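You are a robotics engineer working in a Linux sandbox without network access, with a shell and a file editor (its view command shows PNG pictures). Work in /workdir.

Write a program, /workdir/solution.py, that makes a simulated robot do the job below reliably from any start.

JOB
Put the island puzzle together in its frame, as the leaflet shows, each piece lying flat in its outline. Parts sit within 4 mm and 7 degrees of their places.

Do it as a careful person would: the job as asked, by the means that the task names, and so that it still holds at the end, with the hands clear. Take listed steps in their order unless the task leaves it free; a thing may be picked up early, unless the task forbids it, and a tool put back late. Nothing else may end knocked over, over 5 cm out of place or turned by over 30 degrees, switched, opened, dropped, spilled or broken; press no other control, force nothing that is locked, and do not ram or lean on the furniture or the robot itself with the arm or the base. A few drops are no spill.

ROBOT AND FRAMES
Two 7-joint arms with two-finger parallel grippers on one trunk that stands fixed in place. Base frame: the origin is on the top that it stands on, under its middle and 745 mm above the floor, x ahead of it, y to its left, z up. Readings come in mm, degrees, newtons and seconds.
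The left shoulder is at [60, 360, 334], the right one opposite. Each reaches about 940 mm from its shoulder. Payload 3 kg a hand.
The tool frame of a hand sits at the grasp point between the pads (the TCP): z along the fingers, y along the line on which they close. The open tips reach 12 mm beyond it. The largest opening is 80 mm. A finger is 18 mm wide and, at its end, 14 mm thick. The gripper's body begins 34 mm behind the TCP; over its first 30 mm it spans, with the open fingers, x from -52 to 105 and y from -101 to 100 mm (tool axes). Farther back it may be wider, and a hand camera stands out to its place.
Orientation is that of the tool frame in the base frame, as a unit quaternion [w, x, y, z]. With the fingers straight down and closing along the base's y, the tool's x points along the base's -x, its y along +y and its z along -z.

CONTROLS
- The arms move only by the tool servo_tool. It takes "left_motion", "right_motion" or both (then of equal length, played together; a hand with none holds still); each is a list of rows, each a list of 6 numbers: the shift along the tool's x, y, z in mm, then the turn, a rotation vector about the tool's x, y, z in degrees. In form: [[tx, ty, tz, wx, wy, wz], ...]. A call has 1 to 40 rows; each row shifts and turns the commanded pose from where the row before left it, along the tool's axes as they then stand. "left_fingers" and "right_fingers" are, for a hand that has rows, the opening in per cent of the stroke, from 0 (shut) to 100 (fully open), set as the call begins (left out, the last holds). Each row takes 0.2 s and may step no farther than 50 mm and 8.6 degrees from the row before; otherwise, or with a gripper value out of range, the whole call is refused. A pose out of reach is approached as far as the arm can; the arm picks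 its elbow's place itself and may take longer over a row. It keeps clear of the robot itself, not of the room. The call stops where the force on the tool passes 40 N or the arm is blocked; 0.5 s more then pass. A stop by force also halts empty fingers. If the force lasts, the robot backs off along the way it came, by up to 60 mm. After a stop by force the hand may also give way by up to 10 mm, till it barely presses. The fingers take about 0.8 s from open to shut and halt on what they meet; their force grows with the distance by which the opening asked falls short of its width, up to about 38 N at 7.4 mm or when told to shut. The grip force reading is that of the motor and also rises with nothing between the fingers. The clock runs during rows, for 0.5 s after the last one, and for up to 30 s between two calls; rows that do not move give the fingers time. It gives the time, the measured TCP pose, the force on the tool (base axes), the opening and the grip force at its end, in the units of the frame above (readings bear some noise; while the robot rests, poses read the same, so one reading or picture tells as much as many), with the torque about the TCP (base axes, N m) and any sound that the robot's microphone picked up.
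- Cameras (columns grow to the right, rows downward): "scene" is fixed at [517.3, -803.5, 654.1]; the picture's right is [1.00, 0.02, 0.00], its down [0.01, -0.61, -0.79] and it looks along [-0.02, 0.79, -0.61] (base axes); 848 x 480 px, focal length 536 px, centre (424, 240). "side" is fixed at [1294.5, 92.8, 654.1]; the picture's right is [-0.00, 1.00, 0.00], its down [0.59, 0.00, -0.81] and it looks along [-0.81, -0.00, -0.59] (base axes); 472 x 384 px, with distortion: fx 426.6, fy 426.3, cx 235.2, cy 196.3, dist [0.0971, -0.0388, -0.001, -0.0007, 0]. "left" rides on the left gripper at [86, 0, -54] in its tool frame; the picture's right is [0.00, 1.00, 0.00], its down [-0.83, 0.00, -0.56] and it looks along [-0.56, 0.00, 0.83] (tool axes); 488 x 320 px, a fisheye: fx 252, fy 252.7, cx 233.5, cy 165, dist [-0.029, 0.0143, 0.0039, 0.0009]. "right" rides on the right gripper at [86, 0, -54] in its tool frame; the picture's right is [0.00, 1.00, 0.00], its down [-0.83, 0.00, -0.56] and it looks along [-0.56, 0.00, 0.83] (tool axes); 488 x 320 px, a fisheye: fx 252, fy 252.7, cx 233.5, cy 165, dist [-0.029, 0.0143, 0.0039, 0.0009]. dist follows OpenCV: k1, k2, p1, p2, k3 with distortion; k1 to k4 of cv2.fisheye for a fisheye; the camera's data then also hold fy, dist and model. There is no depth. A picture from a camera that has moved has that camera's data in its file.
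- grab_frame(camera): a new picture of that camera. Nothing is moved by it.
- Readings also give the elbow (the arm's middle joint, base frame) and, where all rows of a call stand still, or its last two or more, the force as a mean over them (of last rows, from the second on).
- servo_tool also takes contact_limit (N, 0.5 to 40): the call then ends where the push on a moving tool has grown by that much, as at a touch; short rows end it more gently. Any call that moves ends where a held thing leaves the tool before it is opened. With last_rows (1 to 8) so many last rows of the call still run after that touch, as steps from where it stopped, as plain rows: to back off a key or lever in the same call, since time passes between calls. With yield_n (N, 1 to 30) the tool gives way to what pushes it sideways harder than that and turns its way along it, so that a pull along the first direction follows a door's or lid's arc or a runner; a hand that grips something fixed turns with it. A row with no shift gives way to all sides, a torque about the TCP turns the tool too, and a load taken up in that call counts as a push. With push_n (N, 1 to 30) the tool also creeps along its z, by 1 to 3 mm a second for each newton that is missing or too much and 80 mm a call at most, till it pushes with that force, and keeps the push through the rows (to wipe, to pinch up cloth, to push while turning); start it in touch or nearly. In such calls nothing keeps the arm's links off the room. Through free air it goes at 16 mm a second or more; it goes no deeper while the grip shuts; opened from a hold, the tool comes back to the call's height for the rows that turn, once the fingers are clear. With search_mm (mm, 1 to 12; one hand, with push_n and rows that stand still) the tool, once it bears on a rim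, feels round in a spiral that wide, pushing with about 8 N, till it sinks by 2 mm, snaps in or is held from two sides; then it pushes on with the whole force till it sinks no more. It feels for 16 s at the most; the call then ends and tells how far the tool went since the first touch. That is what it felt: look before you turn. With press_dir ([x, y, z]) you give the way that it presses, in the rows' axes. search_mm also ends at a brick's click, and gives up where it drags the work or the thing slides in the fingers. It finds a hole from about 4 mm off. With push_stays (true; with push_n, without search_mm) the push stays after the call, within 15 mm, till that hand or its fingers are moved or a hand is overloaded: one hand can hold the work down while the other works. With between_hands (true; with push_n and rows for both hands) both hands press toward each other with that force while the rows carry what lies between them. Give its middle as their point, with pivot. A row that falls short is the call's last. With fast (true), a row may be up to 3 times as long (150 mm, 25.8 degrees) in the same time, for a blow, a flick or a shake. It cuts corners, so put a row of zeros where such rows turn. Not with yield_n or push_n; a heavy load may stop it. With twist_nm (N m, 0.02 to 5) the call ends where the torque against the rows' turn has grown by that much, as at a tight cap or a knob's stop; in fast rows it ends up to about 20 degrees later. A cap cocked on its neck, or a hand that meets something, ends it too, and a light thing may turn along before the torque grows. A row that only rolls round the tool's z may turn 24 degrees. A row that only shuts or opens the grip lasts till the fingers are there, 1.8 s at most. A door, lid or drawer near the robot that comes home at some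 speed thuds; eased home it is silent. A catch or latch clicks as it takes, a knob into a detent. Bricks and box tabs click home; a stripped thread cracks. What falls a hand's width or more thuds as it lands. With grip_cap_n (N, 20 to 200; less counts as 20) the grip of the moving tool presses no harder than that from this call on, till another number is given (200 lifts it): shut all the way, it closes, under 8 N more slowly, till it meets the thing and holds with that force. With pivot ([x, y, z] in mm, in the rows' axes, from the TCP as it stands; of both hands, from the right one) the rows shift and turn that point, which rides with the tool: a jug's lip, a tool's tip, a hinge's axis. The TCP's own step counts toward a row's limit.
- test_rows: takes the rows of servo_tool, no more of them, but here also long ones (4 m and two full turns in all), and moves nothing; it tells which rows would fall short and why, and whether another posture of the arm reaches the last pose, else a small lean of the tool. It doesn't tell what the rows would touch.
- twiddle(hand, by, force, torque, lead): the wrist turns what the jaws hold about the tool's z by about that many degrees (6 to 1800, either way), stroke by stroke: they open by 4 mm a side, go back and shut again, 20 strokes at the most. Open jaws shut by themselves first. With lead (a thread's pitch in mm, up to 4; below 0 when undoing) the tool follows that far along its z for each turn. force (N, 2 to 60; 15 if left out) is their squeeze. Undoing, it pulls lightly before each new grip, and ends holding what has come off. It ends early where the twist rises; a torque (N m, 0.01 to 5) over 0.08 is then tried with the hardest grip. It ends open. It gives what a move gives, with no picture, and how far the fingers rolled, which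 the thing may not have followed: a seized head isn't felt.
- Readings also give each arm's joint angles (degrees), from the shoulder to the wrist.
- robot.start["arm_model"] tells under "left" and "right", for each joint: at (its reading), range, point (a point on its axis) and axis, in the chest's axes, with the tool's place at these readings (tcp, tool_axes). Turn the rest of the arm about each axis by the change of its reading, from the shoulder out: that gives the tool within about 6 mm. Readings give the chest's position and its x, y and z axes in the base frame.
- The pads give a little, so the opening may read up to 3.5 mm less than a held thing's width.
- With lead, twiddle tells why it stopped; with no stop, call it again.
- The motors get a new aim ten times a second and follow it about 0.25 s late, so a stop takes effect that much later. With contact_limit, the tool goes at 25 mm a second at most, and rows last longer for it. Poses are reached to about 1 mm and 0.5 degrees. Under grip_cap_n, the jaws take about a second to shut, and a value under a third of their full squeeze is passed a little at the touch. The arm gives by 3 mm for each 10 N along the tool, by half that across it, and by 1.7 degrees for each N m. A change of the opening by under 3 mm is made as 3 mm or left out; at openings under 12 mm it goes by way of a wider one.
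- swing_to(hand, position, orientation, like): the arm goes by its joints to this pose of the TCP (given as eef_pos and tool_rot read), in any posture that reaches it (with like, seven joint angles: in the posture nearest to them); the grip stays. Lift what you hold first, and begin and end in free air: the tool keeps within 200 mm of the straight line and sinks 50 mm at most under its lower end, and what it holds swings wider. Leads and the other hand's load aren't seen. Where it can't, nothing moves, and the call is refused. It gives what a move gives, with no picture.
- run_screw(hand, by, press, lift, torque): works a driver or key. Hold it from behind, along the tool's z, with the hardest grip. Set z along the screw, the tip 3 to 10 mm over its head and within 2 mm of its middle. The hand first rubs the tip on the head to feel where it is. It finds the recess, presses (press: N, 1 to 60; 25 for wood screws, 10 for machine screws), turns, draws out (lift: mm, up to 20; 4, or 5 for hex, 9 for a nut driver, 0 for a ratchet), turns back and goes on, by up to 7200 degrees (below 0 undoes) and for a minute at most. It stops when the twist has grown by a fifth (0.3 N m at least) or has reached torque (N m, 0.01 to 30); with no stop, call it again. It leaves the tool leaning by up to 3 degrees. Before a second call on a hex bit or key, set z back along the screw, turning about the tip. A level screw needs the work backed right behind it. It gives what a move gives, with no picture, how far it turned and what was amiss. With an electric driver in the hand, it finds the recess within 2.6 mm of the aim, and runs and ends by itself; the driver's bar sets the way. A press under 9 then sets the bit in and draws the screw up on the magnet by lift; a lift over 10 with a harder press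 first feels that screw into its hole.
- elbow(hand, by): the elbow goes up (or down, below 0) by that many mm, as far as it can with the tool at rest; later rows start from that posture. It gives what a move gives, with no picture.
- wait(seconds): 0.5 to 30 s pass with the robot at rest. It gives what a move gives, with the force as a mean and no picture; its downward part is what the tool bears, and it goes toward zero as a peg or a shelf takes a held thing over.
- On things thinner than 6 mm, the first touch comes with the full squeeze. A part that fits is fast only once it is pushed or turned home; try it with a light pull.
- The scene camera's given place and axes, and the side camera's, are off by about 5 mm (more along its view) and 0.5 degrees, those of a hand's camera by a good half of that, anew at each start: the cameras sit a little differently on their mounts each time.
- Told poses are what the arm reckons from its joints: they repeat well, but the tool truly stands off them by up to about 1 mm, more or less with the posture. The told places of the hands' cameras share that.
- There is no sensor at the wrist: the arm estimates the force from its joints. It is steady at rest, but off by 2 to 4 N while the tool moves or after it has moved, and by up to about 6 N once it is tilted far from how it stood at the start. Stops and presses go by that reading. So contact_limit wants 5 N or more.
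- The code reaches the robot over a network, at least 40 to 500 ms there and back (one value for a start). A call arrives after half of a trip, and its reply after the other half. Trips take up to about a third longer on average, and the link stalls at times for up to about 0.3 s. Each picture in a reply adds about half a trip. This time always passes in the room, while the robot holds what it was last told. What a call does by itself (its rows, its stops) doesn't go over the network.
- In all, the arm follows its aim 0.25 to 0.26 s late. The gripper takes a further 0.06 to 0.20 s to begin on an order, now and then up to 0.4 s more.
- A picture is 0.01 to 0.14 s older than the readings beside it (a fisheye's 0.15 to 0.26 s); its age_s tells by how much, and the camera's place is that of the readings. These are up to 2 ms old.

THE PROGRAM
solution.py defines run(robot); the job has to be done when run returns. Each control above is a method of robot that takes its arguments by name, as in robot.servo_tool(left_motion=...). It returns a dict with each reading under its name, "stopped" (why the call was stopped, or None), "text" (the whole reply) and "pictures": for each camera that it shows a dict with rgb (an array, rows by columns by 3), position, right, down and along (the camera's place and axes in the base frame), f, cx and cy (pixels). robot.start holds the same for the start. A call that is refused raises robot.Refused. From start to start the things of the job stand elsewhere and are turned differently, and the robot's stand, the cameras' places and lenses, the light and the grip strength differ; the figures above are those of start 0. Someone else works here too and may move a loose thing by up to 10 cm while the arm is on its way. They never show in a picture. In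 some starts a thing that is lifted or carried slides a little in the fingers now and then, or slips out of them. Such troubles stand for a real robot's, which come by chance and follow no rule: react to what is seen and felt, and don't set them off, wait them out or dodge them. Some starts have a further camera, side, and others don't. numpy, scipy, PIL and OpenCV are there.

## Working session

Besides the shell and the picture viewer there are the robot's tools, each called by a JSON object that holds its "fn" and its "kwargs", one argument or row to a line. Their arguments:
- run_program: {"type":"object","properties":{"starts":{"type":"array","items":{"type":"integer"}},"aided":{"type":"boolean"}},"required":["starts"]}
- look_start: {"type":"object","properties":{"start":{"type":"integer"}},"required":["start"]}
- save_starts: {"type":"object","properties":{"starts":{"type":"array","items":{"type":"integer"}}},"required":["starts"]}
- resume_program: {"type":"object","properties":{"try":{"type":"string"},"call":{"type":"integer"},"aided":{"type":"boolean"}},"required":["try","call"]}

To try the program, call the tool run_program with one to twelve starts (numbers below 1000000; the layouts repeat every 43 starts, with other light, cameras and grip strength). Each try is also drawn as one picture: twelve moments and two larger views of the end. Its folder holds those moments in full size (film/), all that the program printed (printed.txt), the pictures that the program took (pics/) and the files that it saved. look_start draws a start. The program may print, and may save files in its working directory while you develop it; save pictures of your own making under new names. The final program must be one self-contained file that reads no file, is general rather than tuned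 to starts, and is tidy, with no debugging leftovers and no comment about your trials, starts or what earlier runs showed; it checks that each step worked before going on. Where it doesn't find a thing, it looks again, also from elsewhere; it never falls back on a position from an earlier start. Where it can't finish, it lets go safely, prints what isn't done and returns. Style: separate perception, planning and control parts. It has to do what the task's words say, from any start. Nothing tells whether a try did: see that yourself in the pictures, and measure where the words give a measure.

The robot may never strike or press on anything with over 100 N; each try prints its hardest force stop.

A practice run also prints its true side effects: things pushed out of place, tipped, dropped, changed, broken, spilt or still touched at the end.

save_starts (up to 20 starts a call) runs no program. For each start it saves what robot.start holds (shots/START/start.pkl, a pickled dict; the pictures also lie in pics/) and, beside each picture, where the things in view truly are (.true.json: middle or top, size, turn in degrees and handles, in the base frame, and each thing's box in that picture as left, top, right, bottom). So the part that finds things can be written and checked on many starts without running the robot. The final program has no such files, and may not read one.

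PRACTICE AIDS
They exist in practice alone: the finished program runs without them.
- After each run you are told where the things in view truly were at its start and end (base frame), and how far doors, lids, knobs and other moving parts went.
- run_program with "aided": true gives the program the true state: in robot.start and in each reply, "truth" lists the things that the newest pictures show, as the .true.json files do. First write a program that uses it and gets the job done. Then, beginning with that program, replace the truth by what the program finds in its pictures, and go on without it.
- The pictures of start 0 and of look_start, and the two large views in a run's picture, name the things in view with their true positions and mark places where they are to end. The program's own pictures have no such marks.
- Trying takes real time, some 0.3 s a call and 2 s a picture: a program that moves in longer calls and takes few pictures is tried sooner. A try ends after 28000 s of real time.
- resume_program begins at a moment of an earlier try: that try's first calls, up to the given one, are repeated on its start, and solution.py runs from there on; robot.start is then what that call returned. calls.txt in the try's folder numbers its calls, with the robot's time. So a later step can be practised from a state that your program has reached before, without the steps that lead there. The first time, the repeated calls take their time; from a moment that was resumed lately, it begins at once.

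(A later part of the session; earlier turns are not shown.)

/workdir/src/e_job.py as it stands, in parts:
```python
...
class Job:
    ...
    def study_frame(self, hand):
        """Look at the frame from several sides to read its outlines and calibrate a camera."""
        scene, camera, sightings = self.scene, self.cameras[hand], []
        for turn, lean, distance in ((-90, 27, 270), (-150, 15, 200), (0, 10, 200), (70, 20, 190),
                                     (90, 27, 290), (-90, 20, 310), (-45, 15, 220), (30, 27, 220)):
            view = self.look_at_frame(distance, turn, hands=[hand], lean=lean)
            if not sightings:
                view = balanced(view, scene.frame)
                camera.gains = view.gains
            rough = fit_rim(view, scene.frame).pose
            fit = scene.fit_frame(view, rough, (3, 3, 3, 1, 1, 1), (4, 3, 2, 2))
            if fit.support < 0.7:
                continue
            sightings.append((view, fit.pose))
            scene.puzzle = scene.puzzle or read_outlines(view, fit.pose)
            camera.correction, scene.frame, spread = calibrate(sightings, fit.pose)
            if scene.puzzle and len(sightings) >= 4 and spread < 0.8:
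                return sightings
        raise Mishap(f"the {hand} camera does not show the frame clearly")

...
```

```bash
cd /workdir; sed -i 's/            if fit.support < 0.7:/            if fit.support < 0.55:/' src/e_job.py; for s in 32 51 67 61 4; do echo == $s; awk '/CHAOS/{print; f=1; next} f&&/SEEK/{print} f&&/approached/{print; f=0} /SHORT/{print}' runs/011_start$s/log.txt | sed 's/stopped in row/row/; s/(.* hand): the force.*//; s/  */ /g; s/; the commanded.*//' | cut -c1-135 | head -42; done
```

```text
== 32
[ 265.4 v33] CHAOS drop 0 [465.89 -16.45 59.46 27.65 0. ] in frame [-11.75 -51.06]
[ 285.1 v36] approached 0 [469.26 -18.07 21.71 31.02 0.18]
[ 346.2 v43] CHAOS drop 4 [368.5 -78.03 59.57 70.5 0. ] in frame [-123.93 -26.03]
[ 361.4 v45] SEEK [368.5 -78.03] [359.22 -87.19 26.94 84.36 3.71] 0.78 0.89
[ 369.6 v46] approached 4 [359.76 -86.84 27.63 83.85 0.65]
[ 472.6 v59] CHAOS drop 11 [579.25 61.81 59.64 56.38 0. ] in frame [124.09 -74.77]
[ 494.3 v62] approached 11 [577.74 64.97 28.15 58.4 0.98]
[ 509.0 v64] CHAOS bias 11 (2, array([0.5 , 1.94, 0. ]))
[ 537.6 v68] approached 12 [ 118.04 -174.76 17.05 92.4 0.06]
[ 560.3 v69] CHAOS drop 12 [489.67 88.91 59.41 46.74 0. ] in frame [79.7 7.66]
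[ 581.8 v72] approached 12 [487.78 89.08 21.82 44.81 0.15]
[ 596.5 v74] CHAOS bias 12 (2, array([-3.67, -3.39, 0. ]))
[ 604.8 v75] move left [502.28 94.85 45.65] err [-0.08 -0.45 3.65] 0.18 F [-0.7, 0.0, 0.4] [0.01, -0.16, -0.1] 12.4 g SHORT row 15 
[ 610.4 v76] move left [502.37 94.74 45.73] err [-0.37 -0.24 2.77] 0.15 F [-0.3, 0.2, 0.9] [0.0, -0.11, -0.01] 12.4 g SHORT row 11 
[ 633.0 v80] approached 10 [599.66 154.08 17.02 11.11 0.05]
[ 699.4 v87] CHAOS drop 5 [ 287.32 -246.87 68.8 -150.89 11.42] in frame [-300.03 -88.69]
[ 723.6 v90] approached 5 [ 289.25 -245.59 17.12 -145.36 0.02]
[ 788.4 v97] CHAOS drop 7 [342.06 -6.19 59.5 43.27 0.02] in frame [-91.77 44.16]
[ 804.0 v99] SEEK [342.06 -6.19] [346.86 -13.14 39.87 29.78 25.26] 0.76 0.95
[ 810.9 v100] SEEK [346.86 -13.14] [346.81 -13.56 39.6 29.88 25.17] 0.76 0.93
[ 810.9 v100] approached 7 [346.81 -13.56 39.6 29.88 25.17]
[ 878.9 v107] CHAOS drop 9 [588.17 114.1 59.46 54.49 0. ] in frame [167.78 -44.39]
[ 904.5 v110] approached 9 [590.6 119.88 17.08 46.14 0.09]
== 51
[ 188.8 v29] CHAOS drop 0 [575.35 -10.94 59.54 1.27 0. ] in frame [ 19.66 -74.74]
[ 206.0 v32] SEEK [571.6 -6.92] [572.66 -7.51 24.76 3.57 7.52] 0.8 0.91
[ 206.0 v32] approached 0 [572.66 -7.51 24.76 3.57 7.52]
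[ 258.1 v39] CHAOS drop 4 [440. -77.48 59.5 70.96 0. ] in frame [-123.79 -25.57]
[ 269.9 v41] SEEK [440. -77.48] [432.07 -85.21 26.65 91.1 1.52] 0.76 0.95
[ 276.0 v42] SEEK [432.07 -85.21] [431.88 -85.85 27.39 91.38 3.98] 0.8 0.93
[ 276.0 v42] approached 4 [431.88 -85.85 27.39 91.38 3.98]
[ 291.1 v44] CHAOS bias 4 (2, array([-1.13, 1.65, 0. ]))
[ 312.1 v48] approached 8 [ 384.63 -133.12 17.08 0.73 0.01]
[ 329.5 v49] CHAOS drop 8 [543.83 -19.51 59.44 37.6 0. ] in frame [ -9.23 -56.8 ]
[ 341.7 v51] SEEK [543.83 -19.51] [547.22 -11.43 33.75 26.43 32.43] 0.75 0.86
[ 355.7 v52] SEEK [547.22 -11.43] [544.52 -12.31 34.36 25.84 29.57] 0.67 0.85
[ 355.7 v52] approached 8 [544.52 -12.31 34.36 25.84 29.57]
[ 467.7 v66] CHAOS drop 12 [497.48 42.56 59.41 54.75 0. ] in frame [ 1.51 20.73]
[ 492.8 v69] approached 12 [495.84 42.37 21.73 54.87 0.2 ]
[ 577.0 v81] CHAOS drop 5 [432.53 15.83 59.42 58.97 0. ] in frame [-63.77 47.34]
[ 589.7 v83] SEEK [432.53 15.83] [431.52 20.55 31.47 45.03 31.61] 0.82 0.88
[ 601.7 v84] approached 5 [429.98 20.61 31.22 44.92 30.73]
[ 651.9 v91] CHAOS drop 7 [382.53 2.36 59.71 59.01 0.1 ] in frame [-107.53 71.91]
[ 677.0 v93] SEEK [382.53 2.36] [376.51 -4.33 39.47 58.29 26.85] 0.83 0.88
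[ 685.8 v94] SEEK [376.51 -4.33] [376.84 -3.87 40.3 57.98 24.35] 0.76 0.95
[ 685.8 v94] approached 7 [376.84 -3.87 40.3 57.98 24.35]
[ 747.9 v101] CHAOS drop 9 [626.17 118.66 61.74 20.89 0. ] in frame [147.71 -16.51]
[ 762.1 v103] SEEK [626.17 118.66] [627.68 120.95 25.13 21.34 17.7 ] 0.73 0.93
[ 770.3 v104] SEEK [627.68 120.95] [627.87 120.64 25.62 21.24 17.15] 0.75 0.9
[ 770.3 v104] approached 9 [627.87 120.64 25.62 21.24 17.15]
[ 828.0 v111] CHAOS drop 3 [ 287.41 -221.06 59.66 42.34 0.14] in frame [-334.05 -19.12]
[ 849.1 v114] approached 3 [ 288.58 -221.01 16.97 42.4 0.01]
[ 903.0 v121] CHAOS drop 6 [529.22 46.65 59.41 39.22 0. ] in frame [26.49 0.71]
[ 928.6 v124] approached 6 [524.68 39.96 29.65 43.81 1.34]
[ 985.6 v131] CHAOS drop 10 [554.57 137.62 59.5 38.62 0. ] in frame [110.08 47.05]
[ 1008.6 v134] approached 10 [542.33 137.78 28.69 37. 8.79]
[ 1020.6 v136] CHAOS bias 10 (7, array([-4.77, 1.5 , 0. ]))
[ 1026.8 v137] move left [525.1 132.04 40.73] err [0.8 0.26 4.87] 0.22 F [-1.5, 1.0, 2.5] [0.06, -0.06, 0.14] 12.6 g SHORT row 10 
[ 1031.0 v138] move left [524.9 132.12 40.99] err [-0.4 -0.42 4.71] 0.35 F [-1.7, 0.2, 1.9] [0.07, -0.09, 0.35] 12.6 g SHORT row 9 
[ 1035.9 v139] move left [525.69 132.85 40.8 ] err [ 0.01 -0.05 4.7 ] 0.26 F [-2.5, 0.3, 3.0] [0.07, -0.29, 0.13] 12.6 g SHORT row 12 
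[ 1040.6 v140] move left [524.26 131.56 40.62] err [0.44 0.14 5.08] 0.2 F [-2.4, 2.1, 3.1] [-0.13, -0.39, 0.26] 12.6 g SHORT row 11 
[ 1045.3 v141] move left [524.23 132.76 41. ] err [-0.03 0.14 4.9 ] 0.17 F [-2.1, 2.2, 2.5] [-0.01, -0.18, 0.26] 12.6 g SHORT row 11 
[ 1050.0 v142] move left [525.78 131.6 40.91] err [ 0.02 -0.1 4.89] 0.18 F [-3.7, 1.6, 3.7] [0.03, -0.39, 0.27] 12.6 g SHORT row 10 
[ 1100.8 v146] approached 10 [635.09 171.49 17.08 44.8 0.05]
== 67
[ 122.2 v17] CHAOS frame [ 48.96 -16.89 0. -4.1 0. ]
[ 180.3 v22] approached 1 [646.07 298.96 16.87 157.04 0.18]
[ 197.2 v24] CHAOS bias 1 (2, array([ 0.91, -1.78, 0. ]))
[ 222.8 v28] approached 2 [ 322.26 -367.68 16.76 123.1 0.22]
[ 284.3 v35] CHAOS drop 0 [556.72 -37.65 59.42 32.51 0. ] in frame [-13.2 -80.69]
[ 303.3 v38] SEEK [542.56 -24.54] [543.91 -24.05 24.26 25.4 5.28] 0.8 0.93
[ 303.3 v38] approached 0 [543.91 -24.05 24.26 25.4 5.28]
[ 353.5 v45] CHAOS frame [-3.74 14.97 0. 9.04 0. ]
[ 382.7 v50] approached 8 [628.98 -94.29 16.9 4.33 0.11]
[ 397.0 v52] CHAOS bias 8 (1, array([-0.63, -1.9 , 0. ]))
[ 422.9 v56] approached 11 [746.74 77.42 17.12 53.24 0.08]
[ 441.4 v57] CHAOS drop 11 [622.69 52.04 59.44 45.78 0. ] in frame [ 97.53 -63.51]
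[ 460.5 v59] SEEK [622.69 52.04] [619.55 53.3 25.82 45.51 7.94] 0.81 0.92
[ 469.6 v60] approached 11 [620.46 53.45 27.15 45.49 9.69]
[ 532.1 v67] CHAOS drop 12 [575.69 100.86 59.4 45.21 0. ] in frame [99.26 4.42]
[ 553.5 v70] approached 12 [575.91 100.26 21.84 45.08 0.11]
[ 605.4 v77] CHAOS drop 10 [598.56 144.44 59.53 28.23 0. ] in frame [145.85 19.2 ]
[ 624.2 v80] approached 10 [607.89 142.41 22.96 38.68 14.73]
[ 684.0 v87] CHAOS drop 5 [ 308.39 -217.43 66.87 -171.79 10.04] in frame [-316.02 -30.21]
[ 718.7 v90] approached 5 [ 308.93 -215.49 17.05 -171.87 0.07]
[ 866.9 v109] CHAOS drop 3 [453.11 -77.86 59.51 13.47 0. ] in frame [-114.55 -34.67]
[ 889.2 v111] SEEK [453.11 -77.86] [453.91 -84.57 29.55 14.57 4.45] 0.71 0.88
[ 895.7 v112] SEEK [453.91 -84.57] [453.92 -84.51 30.01 14.99 2.17] 0.73 0.82
[ 895.7 v112] approached 3 [453.92 -84.51 30.01 14.99 2.17]
== 61
[ 972.2 v136] CHAOS drop 11 [514.04 -47.87 59.43 102.72 0. ] in frame [-27.93 25.39]
[ 991.9 v139] approached 11 [513.66 -48.58 21.79 103.21 0.15]
[ 1048.2 v145] move left [674.41 182.48 76.64] err [-0.41 0.72 -0.04] 0.15 F [-1.4, -1.3, 1.2] [0.27, -0.31, -0.36] 0.0 SHORT row 4 (le
[ 1133.2 v155] CHAOS drop 4 [ 527.18 -166.62 59.51 171.06 0. ] in frame [-146.86 12.68]
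[ 1148.7 v157] SEEK [ 527.18 -166.62] [ 468.43 -213.41 56.17 37.85 27.75] 0.25 0.74
[ 1281.0 v177] SEEK [ 527.18 -166.62] [ 461.08 -218.65 32.27 45.03 7.86] 0.27 0.8
[ 1408.8 v196] SEEK [ 527.18 -166.62] [ 460.02 -219.91 28.43 45.61 4.72] 0.25 0.8
[ 1524.2 v215] SEEK [ 527.18 -166.62] [ 460.85 -218.91 32.08 46.04 8.22] 0.24 0.8
[ 1648.5 v234] approached 6 [ 456.81 -223.64 17.15 114.21 0.04]
[ 1667.5 v235] CHAOS drop 6 [477.36 -42.26 59.54 95.02 0. ] in frame [-22.57 61.82]
[ 1686.1 v238] approached 6 [479.11 -40.73 24.7 93.91 6.23]
[ 1696.4 v238] move right [481.76 -39.51 81.82] err [-0.16 -0.29 0.18] 0.2 F [-2.5, 0.8, 1.8] [0.1, -0.44, -0.09] 0.0 SHORT row 5 (righ
[ 1727.9 v243] CHAOS bias 6 (3, array([ 4.88, -1.08, 0. ]))
[ 1734.6 v244] move right [488.19 8.88 41.18] err [0.91 0.02 4.42] 0.23 F [-1.1, 0.6, 3.0] [0.07, -0.21, -0.05] 12.8 g SHORT row 10 
[ 1739.8 v245] move right [488.16 9.01 41.42] err [-0.06 0.99 4.38] 0.35 F [-0.4, -0.3, 2.2] [0.17, 0.02, 0.08] 12.8 g SHORT row 11 
[ 1744.9 v246] move right [488.3 10.02 41.32] err [-0.1 -0.42 4.08] 0.36 F [-0.8, 1.1, 4.1] [-0.01, -0.19, -0.09] 12.8 g SHORT row 11 
[ 1750.1 v247] move right [488.11 7.76 41.33] err [0.29 0.44 4.47] 0.26 F [-0.5, 0.1, 2.8] [0.09, -0.12, -0.11] 12.8 g SHORT row 11 
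[ 1755.1 v248] move right [487.21 8.87 41.46] err [0.09 0.43 4.14] 0.22 F [-2.3, -2.5, 0.9] [0.29, -0.34, -0.14] 12.8 g SHORT row 10 
[ 1760.4 v249] move right [489.52 8.7 41.55] err [-0.22 -0.8 3.75] 0.45 F [-1.7, -0.5, 1.4] [0.1, -0.36, -0.02] 12.8 g SHORT row 12 
[ 1808.7 v253] approached 6 [534.17 -14.6 21.65 91.62 0.17]
[ 1911.9 v266] CHAOS drop 7 [607.5 -8.89 59.45 84.66 0. ] in frame [ 10.31 -68.06]
[ 1940.9 v269] approached 7 [598.47 -7.6 21.71 85.68 0.22]
[ 1954.7 v271] CHAOS bias 7 (2, array([ 4.65, -1.83, 0. ]))
[ 2286.6 v324] approached 2 [ 491.94 -511.13 7.89 89.69 0.14]
[ 2304.2 v326] CHAOS bias 2 (1, array([1.79, 0.88, 0. ]))
[ 2334.6 v330] approached 5 [511.08 269.7 17.09 115.75 0.06]
[ 2353.2 v331] CHAOS drop 5 [536.12 66.16 59.53 97.74 0. ] in frame [85.46 3.62]
[ 2359.7 v331] move left [512.57 269.53 39.79] err [-0.07 -1.03 4.71] 0.13 F [-2.1, -2.1, 3.0] [0.35, -0.43, -0.06] 12.2 g SHORT row 9 
[ 2376.5 v333] approached 5 [510.53 268.74 17.1 116.19 0.05]
[ 2392.7 v335] CHAOS bias 5 (2, array([ 0.64, -4.96, 0. ]))
[ 2399.2 v336] move left [553.47 -20.13 41.92] err [0.23 0.13 5.28] 0.29 F [-1.7, -3.1, 3.9] [0.5, -0.37, -0.19] 12.5 g SHORT row 9 
[ 2404.4 v337] move left [553.31 -20.25 41.53] err [-0.21 0.15 5.17] 0.44 F [-2.6, -2.9, 3.5] [0.39, -0.41, -0.1] 12.5 g SHORT row 11 
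[ 2409.7 v338] move left [553.4 -19.26 41.56] err [ 0.3 -0.24 4.74] 0.23 F [-1.4, -2.0, 3.6] [0.25, -0.23, -0.08] 12.5 g SHORT row 12 
[ 2415.0 v339] move left [553.52 -21.28 41.59] err [ 0.08 -0.42 4.81] 0.35 F [-1.1, -2.1, 3.5] [0.53, -0.22, -0.31] 12.5 g SHORT row 12
[ 2420.4 v340] move left [552.45 -20.14 41.69] err [-0.15 0.14 4.21] 0.36 F [-2.8, -2.4, 4.1] [0.32, -0.45, -0.18] 12.5 g SHORT row 12 
[ 2425.5 v341] move left [554.46 -20.24 41.43] err [0.24 0.14 5.17] 0.29 F [-2.2, -2.5, 4.4] [0.35, -0.41, -0.2] 12.5 g SHORT row 11 
[ 2466.1 v345] approached 5 [509.98 268.36 17.09 116.65 0.03]
== 4
[ 706.0 v118] CHAOS frame [ 37. -35.46 0. -4.72 0. ]
[ 713.4 v119] move left [583.67 265.26 77.15] err [ -92.87 -177.96 0.05] 41.56 F [-1.5, -0.7, 1.6] [-0.01, -0.3, -0.13] 0.0 SHORT row 6
[ 752.5 v124] approached 1 [470.91 58.17 21.69 34.56 0.2 ]
[ 886.2 v142] move left [897.15 212.01 77.22] err [ 0.55 -0.01 -0.32] 0.29 F [0.1, 0.3, 1.2] [0.07, 0.23, -0.19] 0.0 SHORT row 6 (left 
[ 931.2 v147] move left [774.14 153.58 39.97] err [ 0.66 -0.38 22.23] 0.17 F [0.0, 0.6, 3.2] [0.09, 0.05, 0.06] 12.5 g SHORT row 5 
[ 1024.3 v156] CHAOS drop 4 [420.83 -22.56 59.54 68.45 0. ] in frame [-98.59 26.89]
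[ 1043.0 v159] approached 4 [433.44 -20.22 25.85 73.49 17.02]
[ 1056.8 v161] CHAOS bias 4 (2, array([1.05, 1.7 , 0. ]))
[ 1078.8 v165] approached 6 [307.36 -56.81 17.1 69.51 0.03]
[ 1175.3 v178] CHAOS drop 7 [574.49 4.77 59.4 44.92 0. ] in frame [ 29.35 -63.28]
[ 1191.6 v181] SEEK [574.31 4.59] [574.95 3.95 18.56 45.48 2.3 ] 0.72 0.86
[ 1191.6 v181] approached 7 [574.44 4.98 21.79 45.74 0.17]
[ 1217.6 v185] move left [576.28 4.32 39.25] err [ 0.22 -0.32 0.25] 0.08 F [-1.8, 0.0, 1.5] [-0.03, -0.07, 0.03] 12.5 g SHORT row 5 
[ 1606.5 v244] CHAOS drop 2 [ 415.81 -103.39 59.57 65.09 0. ] in frame [-158.96 -27.55]
[ 1632.2 v247] approached 2 [ 405.85 -107.76 22.17 47.59 11.49]
[ 1691.5 v254] CHAOS drop 5 [598.97 127.49 59.46 6.52 0. ] in frame [133.08 6.78]
[ 1710.4 v257] approached 5 [608.1 139.48 25.89 -7.33 16.97]
[ 3552.3 v549] CHAOS drop 3 [422.8 -84.63 59.58 75.64 0. ] in frame [-140.7 -19.06]
```

```bash
cd /workdir && ls && ls dev runs && wc -l src/*.py && cat src/a_head.py src/b_perception.py
```

```text
dev
pics
runs
shots
solution.py
src
start0
v
dev:
build.sh
cam0.py
chaos.py
chaos_tail.py
common.py
corners.pkl
draw.py
ek.py
exp_base.py
graph0.pkl
graph1.pkl
kin0.py
lay.pkl
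log.py
marks.pkl
mont.py
o1.txt
o2.txt
prep.pkl
rv.py
s1.py
s2.py
s3.py
s4.py
s5.py
sol.py
sub.py
t1.py
t10.py
t11.py
t12.py
t13.py
t14.py
t15.py
t16.py
t17.py
t18.py
t19.py
t2.py
t20.py
t21.py
t22.py
t23.py
t24.py
t3.py
t4.py
t5.py
t6.py
t7.py
t8.py
t9.py
truthp.py

runs:
003_start3
004_start3
005_start8
006_start8
007_start15
008_start3
009_start0
009_start2
009_start5
010_start10
010_start2
010_start27
010_start30
010_start32
010_start8
011_start32
011_start4
011_start44
011_start51
011_start61
011_start67
  170 src/a_head.py
  778 src/b_perception.py
  410 src/c_planning.py
   88 src/d_control.py
  433 src/e_job.py
 1879 total
"""Put the island puzzle together in its frame.

The outlines are read from the frame's floor, each loose piece is recognised by
its shape, taken by its knob, measured again in the hand and set into its outline.

Parts: geometry, perception, planning, control, and the job that ties them together.
Lengths are in mm, angles in degrees, poses are 4 x 4 matrices.
"""
from collections import Counter
from dataclasses import dataclass, replace
from functools import cached_property
from itertools import combinations, product

import cv2
import numpy as np
from numpy.linalg import inv, norm
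from scipy import fft, ndimage
from scipy.optimize import least_squares, linprog
from scipy.sparse.csgraph import dijkstra
from scipy.spatial import KDTree
from scipy.spatial.distance import cdist
from scipy.spatial.transform import Rotation

# The puzzle. The frame's origin is the middle of its floor, a piece's the foot of its knob.
BOARD_TOP = 9.0
FLOOR_TOP = 14.0
RIM_HEIGHT = 7.0
FRAME_INNER = np.array([120.0, 90.0])    # half sizes
FRAME_OUTER = np.array([138.0, 108.0])
THICKNESS = 8.0
PIECE_RADIUS = 50.0                      # no piece reaches this far from its knob
PLAY = 0.5                               # a piece is this much smaller than its outline, all round
PRINT_MARGIN = 0.2                       # bare wood round its print
KNOB_HEIGHT = 19.4
KNOB_RADIUS = 6.4                        # half way up; a mm less at its foot and top

# The leaflet leans back from its foot, whose middle is its origin.
LEAFLET_HALF_WIDTH = 210.0
LEAFLET_DEPTH = 195.0
LEAFLET_SLOPE = np.array([0.0, 136.0, 265.0])

HANDS = ("right", "left")


# ======================================================================================
# Geometry
# ======================================================================================

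def wrapped(angle):
    return (angle + 180) % 360 - 180


def turn_z(angle):
    """Rotation matrices about z for an array of angles."""
    c, s = np.cos(np.radians(angle)), np.sin(np.radians(angle))
    o = np.zeros_like(c)
    return np.stack([c, -s, o, s, c, o, o, o, o + 1], -1).reshape(np.shape(c) + (3, 3))


def turn_y(angle):
    """Rotation matrices about y for an array of angles."""
    c, s = np.cos(np.radians(angle)), np.sin(np.radians(angle))
    o = np.zeros_like(c)
    return np.stack([c, o, s, o, o + 1, o, -s, o, c], -1).reshape(np.shape(c) + (3, 3))


def make_pose(rotation, position):
    pose = np.zeros(np.shape(rotation)[:-2] + (4, 4))
    pose[..., :3, :3], pose[..., :3, 3], pose[..., 3, 3] = rotation, position, 1
    return pose


def flat_pose(x, y, z, yaw=0.0):
    return make_pose(turn_z(yaw), [x, y, z])


def motion(step):
    """The pose for six numbers: a shift and a rotation vector."""
    return make_pose(cv2.Rodrigues(np.radians(np.asarray(step[3:], float)))[0], step[:3])


def step_between(a, b):
    """The six numbers that lead from pose a to pose b, in the axes of a."""
    relative = inv(a) @ b
    return np.r_[relative[:3, 3], Rotation.from_matrix(relative[:3, :3]).as_rotvec(degrees=True)]


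def steps_along(poses, shift, turn):
    """Poses that lead from the first of poses through the others in steps of at most this size."""
    steps = []
    for a, b in zip(poses, poses[1:]):
        step = step_between(a, b)
        count = int(max(norm(step[:3]) / shift, norm(step[3:]) / turn)) + 1
        steps += [a @ motion(step * (i + 1) / count) for i in range(count)]
    return np.array(steps)


def is_near(a, b, distance, angle):
    step = step_between(a, b)
    return norm(step[:3]) < distance and norm(step[3:]) < angle


def transform(pose, points):
    return np.asarray(points) @ pose[:3, :3].T + pose[:3, 3]


def raised(pose, height):
    return flat_pose(0, 0, height) @ pose


def yaw_of(pose):
    return np.degrees(np.arctan2(pose[1, 0] - pose[0, 1], pose[0, 0] + pose[1, 1]))


def tilt_of(pose):
    return np.degrees(np.arccos(np.clip(pose[2, 2], -1, 1)))


def levelled(pose, z):
    return flat_pose(pose[0, 3], pose[1, 3], z, yaw_of(pose))


def at_height(points, z):
    points = np.asarray(points, float)
    return np.concatenate([points, np.full(points.shape[:-1] + (1,), z)], -1)


def unit(vectors):
    return vectors / (norm(vectors, axis=-1, keepdims=True) + 1e-12)


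def grid(middle, half_size, pitch):
    """Points (rows along x, columns along y) that cover a rectangle."""
    axes = [m + np.arange(-h + pitch / 2, h, pitch) for m, h in zip(middle, half_size)]
    return np.stack(np.meshgrid(*axes, indexing="ij"), -1)


def rectangle(half_size):
    return half_size * np.array([[-1, -1], [1, -1], [1, 1], [-1, 1]])


def sides_of(polygon):
    """Outward normals and offsets of the sides of a convex, anticlockwise polygon."""
    normals = unit((np.roll(polygon, -1, 0) - polygon)[:, ::-1] * [1, -1])
    return normals, (normals * polygon).sum(1)


def outside_by(polygon, points):
    """How far points lie outside a convex polygon (below 0 inside)."""
    normals, offsets = sides_of(polygon)
    return (points[..., :2] @ normals.T - offsets).max(-1)


def inset(polygon, by):
    normals, offsets = sides_of(polygon)
    return np.array([np.linalg.solve(normals[[i - 1, i]], offsets[[i - 1, i]] - by)
                     for i in range(len(polygon))])


def centroid(polygon):
    moments = cv2.moments(polygon.astype(np.float32))
    return np.array([moments["m10"], moments["m01"]]) / moments["m00"]


def distance_to_segment(points, a, b):
    along = np.clip((points - a) @ (b - a) / ((b - a) @ (b - a) + 1e-9), 0, 1)
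    return norm(points - a - along[..., None] * (b - a), axis=-1)



# ======================================================================================
# Perception
# ======================================================================================

FLOOR_COLOUR = np.array([1.0, 0.845, 0.61])    # the frame's floor serves as the white card
WOOD_GREEN = 0.72                              # green over red of bare wood, in that balance
FLOOR_PAINT = 0.16                             # the floor's paint over its light
TABLE_MIDDLE, TABLE_HALF = (520.0, 0.0), (480.0, 800.0)


def lookup(image, pixels):
    flat = pixels.reshape(-1, pixels.shape[-2], 2).astype(np.float32)
    values = cv2.remap(image, flat, None, cv2.INTER_LINEAR, borderMode=cv2.BORDER_REPLICATE)
    return values.reshape(pixels.shape[:-1] + image.shape[2:])


def without_specks(mask, least_size):
    parts, _ = ndimage.label(mask)
    return mask & (np.bincount(parts.ravel())[parts] >= least_size)


class View:
    """A picture with its camera. A hand's view also knows where its fingers are."""

    def __init__(self, picture, correction, gains, tool=None, opening=None):
        axes = np.column_stack([picture["right"], picture["down"], picture["along"]])
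        self.picture, self.gains, self.tool, self.opening = picture, gains, tool, opening
        self.told = make_pose(Rotation.from_matrix(axes).as_matrix(), picture["position"])
        self.pose = self.told @ correction
        self.eye = self.pose[:3, 3]

    @cached_property
    def colour(self):
        return cv2.GaussianBlur((self.picture["rgb"] * self.gains).astype(np.float32), (0, 0), 0.7)

    @cached_property
    def light(self):
        return self.colour.mean(2) + 12

    @cached_property
    def tint(self):
        return cv2.GaussianBlur(self.colour / (self.light[..., None] - 10), (0, 0), 1.0)

    @cached_property
    def paint(self):
        """Above 0 on the print and the frame, about 0 on wood, below 0 on the red board."""
        return self.colour[..., 1] - WOOD_GREEN * self.colour[..., 0]

    def project(self, points):
        lens = self.picture
        local = (points - self.eye) @ self.pose[:3, :3]
        across = np.hypot(local[..., 0], local[..., 1]) + 1e-9
        if lens.get("model") == "fisheye":
            radius, terms = np.minimum(np.arctan2(across, local[..., 2]), 1.5), lens["dist"]
        else:
            radius = np.minimum(across / np.maximum(local[..., 2], 1.0), 1.5)
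            terms = lens.get("dist", ())[:2]
        radius = radius * (1 + sum(k * radius ** (2 * i + 2) for i, k in enumerate(terms)))
        focal = [lens["f"], lens.get("fy", lens["f"])]
        return local[..., :2] * (radius / across)[..., None] * focal + [lens["cx"], lens["cy"]]

    def sees(self, points):
        """Which points lie in the picture and not behind the hand's own fingers."""
        size = np.array(self.picture["rgb"].shape[1::-1])
        seen = (abs(self.project(points) - size / 2) < size / 2 - 5).all(-1)
        seen &= unit(points - self.eye) @ self.pose[:3, 2] > 0.55
        if self.tool is not None:
            eye, local = self.eye_in(self.tool), transform(inv(self.tool), points)
            for face in (10.0, -10.0):
                share = (eye[0] - face) / np.maximum(eye[0] - local[..., :1], 1e-3)
                hit = eye + share * (local - eye)
                out, depth = abs(hit[..., 1]) - self.opening / 2, hit[..., 2]
                finger = (depth < 14) & (out > -2) & (out < 18 + np.maximum(-depth - 5, 0))
                seen &= ~((share[..., 0] < 1) & (finger | (depth < -26)))
        return seen

    def shows_well(self, point):
        ray = self.eye - point
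        return self.sees(point) and norm(ray) < min(340, 1.7 * ray[2])

    def sample(self, image, points):
        return lookup(image, self.project(points))

    def eye_in(self, pose):
        return transform(inv(pose), self.eye)

    def hidden_by(self, polygon, pose, points):
        """Which points lie behind a piece, or too near its rim to be measured."""
        eye, local = self.eye_in(pose), transform(inv(pose), points)
        hidden = np.zeros(points.shape[:-1], bool)
        for level in (0.0, -THICKNESS):
            share = (eye[2] - level) / (eye[2] - local[..., 2:])
            hidden |= outside_by(polygon, eye + share * (local - eye)) < 2.0
        return hidden


class Camera:
    """Turns a camera's pictures into views, with what has been learnt about that camera."""

    def __init__(self):
        self.correction, self.gains, self.mounts = np.eye(4), np.ones(3), []

    def view(self, picture, tool=None, opening=None):
        view = View(picture, self.correction, self.gains, tool, opening)
        if tool is not None:    # an arm creeps between its readings and the picture
            self.mounts.append(step_between(tool, view.told))
            view.tool = view.told @ inv(motion(np.median(self.mounts, 0)))
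        return view


def merged(views, points, feature):
    """The mean of feature(view) at points over the views that see them, else 0."""
    total, count = 0.0, 0
    for view in views:
        seen = view.sees(points)
        total, count = total + seen * view.sample(feature(view), points), count + seen
    return total / np.maximum(count, 1)


# ---- Fitting known edges to a picture ------------------------------------------------

@dataclass
class Edges:
    """Points on level edges: dark lines, or borders where paint ends along the normal."""
    points: np.ndarray
    normals: np.ndarray
    is_line: np.ndarray

    @staticmethod
    def along(a, b, z, is_line=False):
        length = norm(b - a)
        free = min(2.5 if is_line else 1.5, length / 3)
        share = np.linspace(free, length - free, max(int(length / 2.2), 2)) / length
        normal = np.r_[(b - a)[::-1] * [1, -1] / length, 0]
        return Edges(at_height(a + share[:, None] * (b - a), z), np.tile(normal, (len(share), 1)),
                     np.full(len(share), is_line))

    @staticmethod
    def around(polygon, z=0.0):
        return Edges.join([Edges.along(a, b, z) for a, b in zip(polygon, np.roll(polygon, -1, 0))])

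    @staticmethod
    def of_knob(eye):
        """The contour of a knob as seen from eye."""
        normals = turn_z(np.arange(0.0, 360.0, 15.0))[..., 0]
        level = np.clip(-(normals @ eye) / eye[2] * KNOB_HEIGHT / 4, -1, 1)[:, None]
        points = normals * (KNOB_RADIUS - level ** 2) + (level + 1) * [0, 0, KNOB_HEIGHT / 2]
        return Edges(points, -normals, np.zeros(len(points), bool))

    @staticmethod
    def join(parts):
        return Edges(np.concatenate([part.points for part in parts]),
                     np.concatenate([part.normals for part in parts]),
                     np.concatenate([part.is_line for part in parts]))

    def only(self, chosen):
        return Edges(self.points[chosen], self.normals[chosen], self.is_line[chosen])

    def at(self, pose):
        return Edges(transform(pose, self.points), self.normals @ pose[:3, :3].T, self.is_line)


@dataclass
class Fit:
    pose: np.ndarray
    support: float = 0.0    # share of the visible edge points that the picture bears out
    seen: float = 0.0       # share of the edge points that are visible


def trace(view, edges, pose, reach):
    """Seek each edge point across its edge, up to reach pixels from where pose puts it.

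    Gives the expected pixels, the directions of the search, the offsets found (NaN
    where there is no edge) and the pixels to a mm.
    """
    points = transform(pose, edges.points)
    tangents = edges.normals[:, [1, 0, 2]] * [-1, 1, 0] @ pose[:3, :3].T
    pixels, ahead, beside = view.project(
        np.stack([points, points + tangents, points + edges.normals @ pose[:3, :3].T]))
    along = unit(ahead - pixels)
    across = along[:, ::-1] * [1, -1]
    scale = ((beside - pixels) * across).sum(1)
    across *= np.sign(scale)[:, None]

    steps = np.arange(-reach - 3, reach + 3.1, 0.5)
    strips = pixels[:, None] + across[:, None] * steps[:, None]
    strips = strips + np.array([-1.2, 0, 1.2])[:, None, None, None] * along[:, None]
    light, paint = lookup(view.light, strips).mean(0), lookup(view.paint, strips).mean(0)
    ground = (paint / light)[:, abs(steps - 3.5) < 1.1].mean(1, keepdims=True)
    paint -= np.clip(ground, 0, FLOOR_PAINT) * light
    before, middle, after = light[:, :-10], light[:, 5:-5], light[:, 10:]
    line = (before + after) / 2 - middle
    is_line = edges.is_line[:, None]
    response = np.where(is_line, line, paint[:, 3:-7] - paint[:, 7:-3])
    strength = (response - is_line * abs(before - after) / 2) / before
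< truncated lines 458-775 >
...         out = outside_by(self.shape, patch @ turn_z(yaw)[:2, :2])
            stencil = -np.tanh(out / 1.5) * np.exp(-(out / np.where(out < 0, 12, 7)) ** 2)
            stencils.append(fft.ifftshift(stencil / abs(stencil).sum()).astype(np.float32))
        return np.conj(fft.rfft2(np.array(stencils)))

    def learn(self, view, pose):
        """Take the print's colours and edges from a view of the piece at a known pose."""
        def visible(pitch):
            points = at_height(grid((0, 0), self.PATCH[0], pitch), 0.0)
            return points[(outside_by(self.shape, points) < -2.5) & view.sees(transform(pose, points))
                          & ~behind_knob(view.eye_in(pose), points)]

        ring = turn_z(np.arange(0.0, 360.0, 30.0))[..., 0]
        self.dots = np.vstack([visible(4.5), 3 * ring + [0, 0, KNOB_HEIGHT],
                               3 * ring + [0, 0, KNOB_HEIGHT / 4]])
        self.tints = view.sample(view.tint, transform(pose, self.dots))

        points = visible(2.0)
        normals = -unit(view.sample(view.paint, transform(pose, points[:, None] + 1.5 * ring)) @ ring)
        marks = Edges(points, normals, np.zeros(len(points), bool))
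        _, _, offsets, scale = trace(view, marks, pose, 3)
        marks.points = points + normals * (offsets / scale)[:, None]
        marks = marks.only(abs(offsets / scale) < 1)
        if len(marks.points):
            inner, outer = (view.sample(view.paint / view.light,
                                        transform(pose, marks.points + side * marks.normals))
                            for side in (-1.2, 1.2))
            self.marks = marks.only(inner - outer > 0.08)

    def edges(self, eye, border=slice(None), knob=True):
        """What can be traced from eye: the chosen part of the border, the marks and the knob."""
        return Edges.join([self.border.only(border),
                           self.marks.only(~behind_knob(eye, self.marks.points))]
                          + [Edges.of_knob(eye)] * knob)

    def likeness(self, view, poses):
        """From 0 to 1, how well a view shows the print's colours at each of poses."""
        points = self.dots @ np.swapaxes(poses[..., :3, :3], -1, -2) + poses[..., None, :3, 3]
        errors = ((view.sample(view.tint, points) - self.tints) ** 2).sum(-1)
        return (1 / (1 + errors / 0.15 ** 2)).mean(-1)

    def fit(self, view, guess, doubt=(10, 10, 6, 8, 8, 15), reaches=(8, 6, 4, 3, 2, 2)):
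        return fit_edges(view, self.edges(view.eye_in(guess)), guess, doubt, reaches)

    def seek(self, view, spot, knobs):
        """Fit the piece near a spot by its print, whatever it lies on. Knobs are those of others."""
        def poses_of(x):
            tilts = Rotation.from_rotvec(at_height(x[:, 3:5], 0.0), degrees=True).as_matrix()
            return make_pose(tilts @ turn_z(x[:, 5]), x[:, :3] + [*spot, FLOOR_TOP + 2 * THICKNESS])

        def scores_of(x):
            poses = poses_of(x)
            own = poses[:, :3, 3] + poses[:, :3, 2] * KNOB_HEIGHT / 2
            possible = (abs(x[:, 2]) < 24) & (cdist(own, knobs) > 2 * KNOB_RADIUS).all(1)
            return self.likeness(view, poses) * possible

        random = np.random.default_rng(0)
        x = random.uniform(-1, 1, (30000, 6)) * [45, 45, 12, 30, 30, 180]
        for count, spread in zip(np.geomspace(400, 16, 18), np.geomspace(4, 0.7, 18)):
            x = x[np.argsort(-scores_of(x))[:int(count)]]
            tries = x + random.normal(0, spread, (24, len(x), 6)) * [1, 1, 1.5, 3, 3, 2]
            tries[0] = x
            x = tries[scores_of(tries.reshape(-1, 6)).reshape(24, -1).argmax(0), np.arange(len(x))]
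        return max((self.fit(view, pose, (3, 3, 8, 8, 8, 5), (5, 4, 3, 2, 2)) for pose in poses_of(x)),
                   key=lambda fit: fit.support + self.likeness(view, fit.pose))

    def fit_held(self, view, guess, just_lifted):
        """Fit the piece in the hand. Once it has been measured, guess stands unless it has slid."""
        still = (self.fit(view, guess, (1, 1, 0.3, 1, 1, 4)) if just_lifted
                 else self.fit(view, guess, (0.001,) * 6, (2,)))
        slides = np.vstack([np.zeros(6), np.eye(6), -np.eye(6)]) * [4, 4, 4, 10, 10, 12]
        slid = max((self.fit(view, guess @ motion(slide), (3, 3, 3, 6, 6, 8), (12, 8, 5, 3, 2, 2))
                    for slide in slides), key=lambda fit: fit.support)
        points = self.border.points[view.sees(transform(guess, self.border.points))]
        before, after = (view.project(transform(fit.pose, points)) for fit in (still, slid))
        if slid.support > still.support + 0.15 and norm(after - before, axis=1).mean() > 2.2:
            return slid
        return replace(still, support=max(still.support, slid.support))


# ---- Keeping track of it all ---------------------------------------------------------

class Scene:
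    """What is known of the things on the table, and how views add to it."""

    LEVEL = BOARD_TOP + THICKNESS

    def __init__(self):
        self.frame = self.leaflet = self.board = self.puzzle = None
        self.loose = {}     # piece: its pose
        self.placed = {}    # piece: its offset from its place
        self.lost = {}      # piece: the place where it was last
        self.leads = []     # places where something like a piece was glimpsed

    def lose(self, piece, pose):
        self.loose.pop(piece, None)
        self.placed.pop(piece, None)
        self.lost[piece] = pose[:2, 3]

    def settle(self, piece, offset):
        del self.loose[piece]
        self.placed[piece] = offset

    def poses(self, but=None):
        poses = {piece: self.frame @ self.puzzle.seat(piece, offset)
                 for piece, offset in self.placed.items()}
        return {piece: pose for piece, pose in {**poses, **self.loose}.items() if piece != but}

    def knobs(self, but=None):
        return np.reshape([transform(pose, [0, 0, KNOB_HEIGHT - KNOB_RADIUS])
                           for pose in self.poses(but).values()], (-1, 3))

    def relief(self, but=None):
        """Points along the upper edges of the frame, the pieces and their knobs."""
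        if self.puzzle is None:
            return np.zeros((1, 3))
        knob = KNOB_RADIUS * turn_z(np.arange(0.0, 360.0, 60.0))[..., 0] + [0, 0, KNOB_HEIGHT]
        points = [transform(self.frame, Edges.around(rectangle(size), RIM_HEIGHT).points[::3])
                  for size in (FRAME_INNER, FRAME_OUTER)]
        points += [transform(pose, np.r_[self.puzzle.faces[piece].border.points[::3], knob])
                   for piece, pose in self.poses(but).items()]
        return np.concatenate(points)

    def print_map(self, view, places):
        """From 1 where places show a loose piece's print to -1 where not; 0 if that is unknown."""
        points = at_height(places, self.LEVEL)
        local = transform(inv(self.frame), points)
        on_frame = outside_by(rectangle(FRAME_OUTER), local) < 4
        known = view.sees(points) & ~behind_leaflet(view, self.leaflet, points)
        known &= ~on_frame | (outside_by(rectangle(FRAME_INNER), local) < -4)
        for piece in self.placed:
            known &= outside_by(self.puzzle.faces[piece].shape + self.puzzle.middles[piece], local) > 4
        paint = view.sample(view.paint / view.light, points)
        return known * np.clip((paint - np.where(on_frame, 0.24, 0.09)) / 0.05, -1, 1)

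    def spots(self, view):
        """Places where a view shows print of about a piece's size with some sea or meadow in it."""
        pitch = 3.0
        table = grid(TABLE_MIDDLE, TABLE_HALF, pitch)
        white, vivid = (view.sample(feature(view), at_height(table, self.LEVEL))
                        for feature in (whiteness, vividness))
        parts, _ = ndimage.label(ndimage.binary_opening((self.print_map(view, table) > 0) & (white < 1)))
        patches = (parts > 0) & (np.bincount(parts.ravel())[parts] * pitch ** 2 < 16000)
        density, vivid = (ndimage.gaussian_filter(patches * share, 18 / pitch) for share in (1.0, vivid))
        peaks = density == ndimage.maximum_filter(density, int(50 / pitch))
        spots = table[peaks & (density > 0.25) & (vivid > 0.12 * density)]
        return list(spots[outside_by(self.board, spots) < 200])

    def recognise(self, view, spot):
        """The fits (piece, Fit) of the loose pieces whose shapes are likeliest at a spot."""
        places = grid(spot, *Face.PATCH)
        spectrum = fft.rfft2(self.print_map(view, places).astype(np.float32))
        near = norm(places - spot, axis=-1) < 28
        guesses = []
        for piece in set(self.puzzle.pieces) - set(self.placed):
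            scores = fft.irfft2(self.puzzle.faces[piece].spectra * spectrum)[:, near]
            best = scores.max(1)
            for i in np.flatnonzero(best == ndimage.maximum_filter1d(best, 7, mode="wrap")):
                x, y = places[near][scores[i].argmax()]
                guesses.append((best[i], piece, flat_pose(x, y, self.LEVEL, Face.YAWS[i])))
        guesses.sort(key=lambda guess: -guess[0])
        return [(piece, self.puzzle.faces[piece].fit(view, pose)) for _, piece, pose in guesses[:10]]

    def enter(self, view, piece, pose):
        """Enter a loose piece, more exactly if it lies flat on the floor, the board or the table."""
        levels = THICKNESS + np.array([BOARD_TOP, 0.0])
        if outside_by(rectangle(FRAME_OUTER), (inv(self.frame) @ pose)[:3, 3]) < 0:
            levels = THICKNESS + np.array([FLOOR_TOP])
        elif outside_by(self.board, pose[:3, 3]) < -30:
            levels = levels[:1]
        heights = pose[2, 3] - levels
        if heights.max() < 1 or (tilt_of(pose) < 2.5 and abs(heights).min() < 3):
            pose = levelled(pose, levels[abs(heights).argmin()])
            pose = self.puzzle.faces[piece].fit(view, pose, (3, 3, 0.2, 0.2, 0.2, 3), (6, 4, 3, 2)).pose
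        self.loose[piece] = pose

    def note_pieces(self, view):
        """Enter the loose pieces that a view shows beyond doubt, and the rest as leads."""
        self.leads = [lead for lead in self.leads if not view.shows_well(np.r_[lead, self.LEVEL])]
        found = {}
        for spot in self.spots(view):
            self.leads.append(spot)
            if not view.shows_well(np.r_[spot, self.LEVEL]):
                continue
            fits = self.recognise(view, spot)
            piece, fit = max(fits, key=lambda fit: fit[1].support)
            rival = max([other.support for name, other in fits
                         if name != piece or not is_near(other.pose, fit.pose, 20, 25)], default=0)
            if fit.seen > 0.9 and fit.support > max(0.65, rival + 0.06, found.get(piece, 0)):
                found[piece] = fit.support
                self.leads[-1] = self.loose.get(piece, fit.pose)[:2, 3]
                self.loose = {other: pose for other, pose in self.loose.items()
                              if norm((pose - fit.pose)[:2, 3]) > 15}
                self.enter(view, piece, fit.pose)

    def note_lost(self, view, piece):
        """Enter a lost piece if a view shows it, by its shape or else by its print."""
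        self.note_pieces(view)
        face = self.puzzle.faces[piece]
        if piece not in self.loose and face.is_learnt:
            fit = face.seek(view, self.lost[piece], self.knobs())
            if fit.support > 0.4 and face.likeness(view, fit.pose) > 0.65:
                self.enter(view, piece, fit.pose)

    def placed_edges(self, view, frame, piece):
        """The edges of a placed piece but for its seams with others, which are too thin."""
        puzzle, face = self.puzzle, self.puzzle.faces[piece]
        beyond = transform(puzzle.seat(piece), face.border.points + 4 * face.border.normals)
        free = np.all([outside_by(puzzle.faces[other].shape + puzzle.middles[other], beyond) > 1
                       for other in self.placed], 0)
        return face.edges(view.eye_in(frame @ puzzle.seat(piece)), free)

    def fit_frame(self, view, guess, doubt, reaches, cover=None):
        """Fit the frame by its rim, its uncovered lines and the pieces placed in it."""
        puzzle, parts = self.puzzle, [rim_edges(view, guess)]
        for border in puzzle.borders if puzzle else ():
            if min(border) >= 0 and not set(border) & set(self.placed):
                parts.append(puzzle.line(border))
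        parts += [self.placed_edges(view, guess, piece).at(puzzle.seat(piece, offset))
                  for piece, offset in self.placed.items()]
        edges = Edges.join(parts)
        for piece, offset in self.placed.items():
            hidden = view.hidden_by(puzzle.faces[piece].shape, guess @ puzzle.seat(piece, offset),
                                    transform(guess, edges.points))
            edges = edges.only(~(edges.is_line & hidden))
        return fit_edges(view, edges, guess, doubt, reaches, cover)

    def seen_offset(self, view, frame, piece, doubt, cover=None):
        """The offset of a placed piece that a view shows clearly, else None."""
        fit = fit_edges(view, self.placed_edges(view, frame, piece),
                        frame @ self.puzzle.seat(piece, self.placed[piece]),
                        (doubt, doubt, 0.01, 0.01, 0.01, doubt), (5, 3, 2, 2), cover)
        if fit.seen > 0.6 and fit.support > 0.45:
            return self.puzzle.offset(piece, inv(frame) @ fit.pose)
        return None

    def track_frame(self, view, cover=None):
        """Measure the frame and the pieces in it anew. Gives its pose in this view, or None."""
        fit = max((self.fit_frame(view, self.frame, (4, 4, 1, 0.3, 0.3, 2), reaches, cover)
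                   for reaches in ((6, 4, 3, 2, 2), (24, 16, 8, 4, 3, 2, 2))),
                  key=lambda fit: fit.support)
        if fit.support < 0.45:
            return None
        self.frame = levelled(fit.pose, FLOOR_TOP)
        for piece in self.placed:
            if view.shows_well((self.frame @ self.puzzle.seat(piece))[:3, 3]):
                offset = self.seen_offset(view, fit.pose, piece, 0.5, cover)
                self.placed[piece] = self.placed[piece] if offset is None else offset
        return fit.pose

    def seat_error(self, piece, sightings):
        """How far a placed piece is off (x, y, height, yaw), from (view, frame pose) pairs.

        None unless two of them show it clearly from different sides.
        """
        rows, offsets = [], []
        for view, frame in sightings:
            offset = self.seen_offset(view, frame, piece, 3.0)
            if offset is not None:
                eye = view.eye_in(frame @ self.puzzle.seat(piece))
                rows += [[1, 0, -eye[0] / eye[2], 0], [0, 1, -eye[1] / eye[2], 0], [0, 0, 0, 1]]
                offsets += list(offset)
        if len(rows) < 6:
            return None
        error, _, _, strengths = np.linalg.lstsq(np.array(rows), offsets, rcond=None)
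        return error if strengths.min() > 0.25 else None
```

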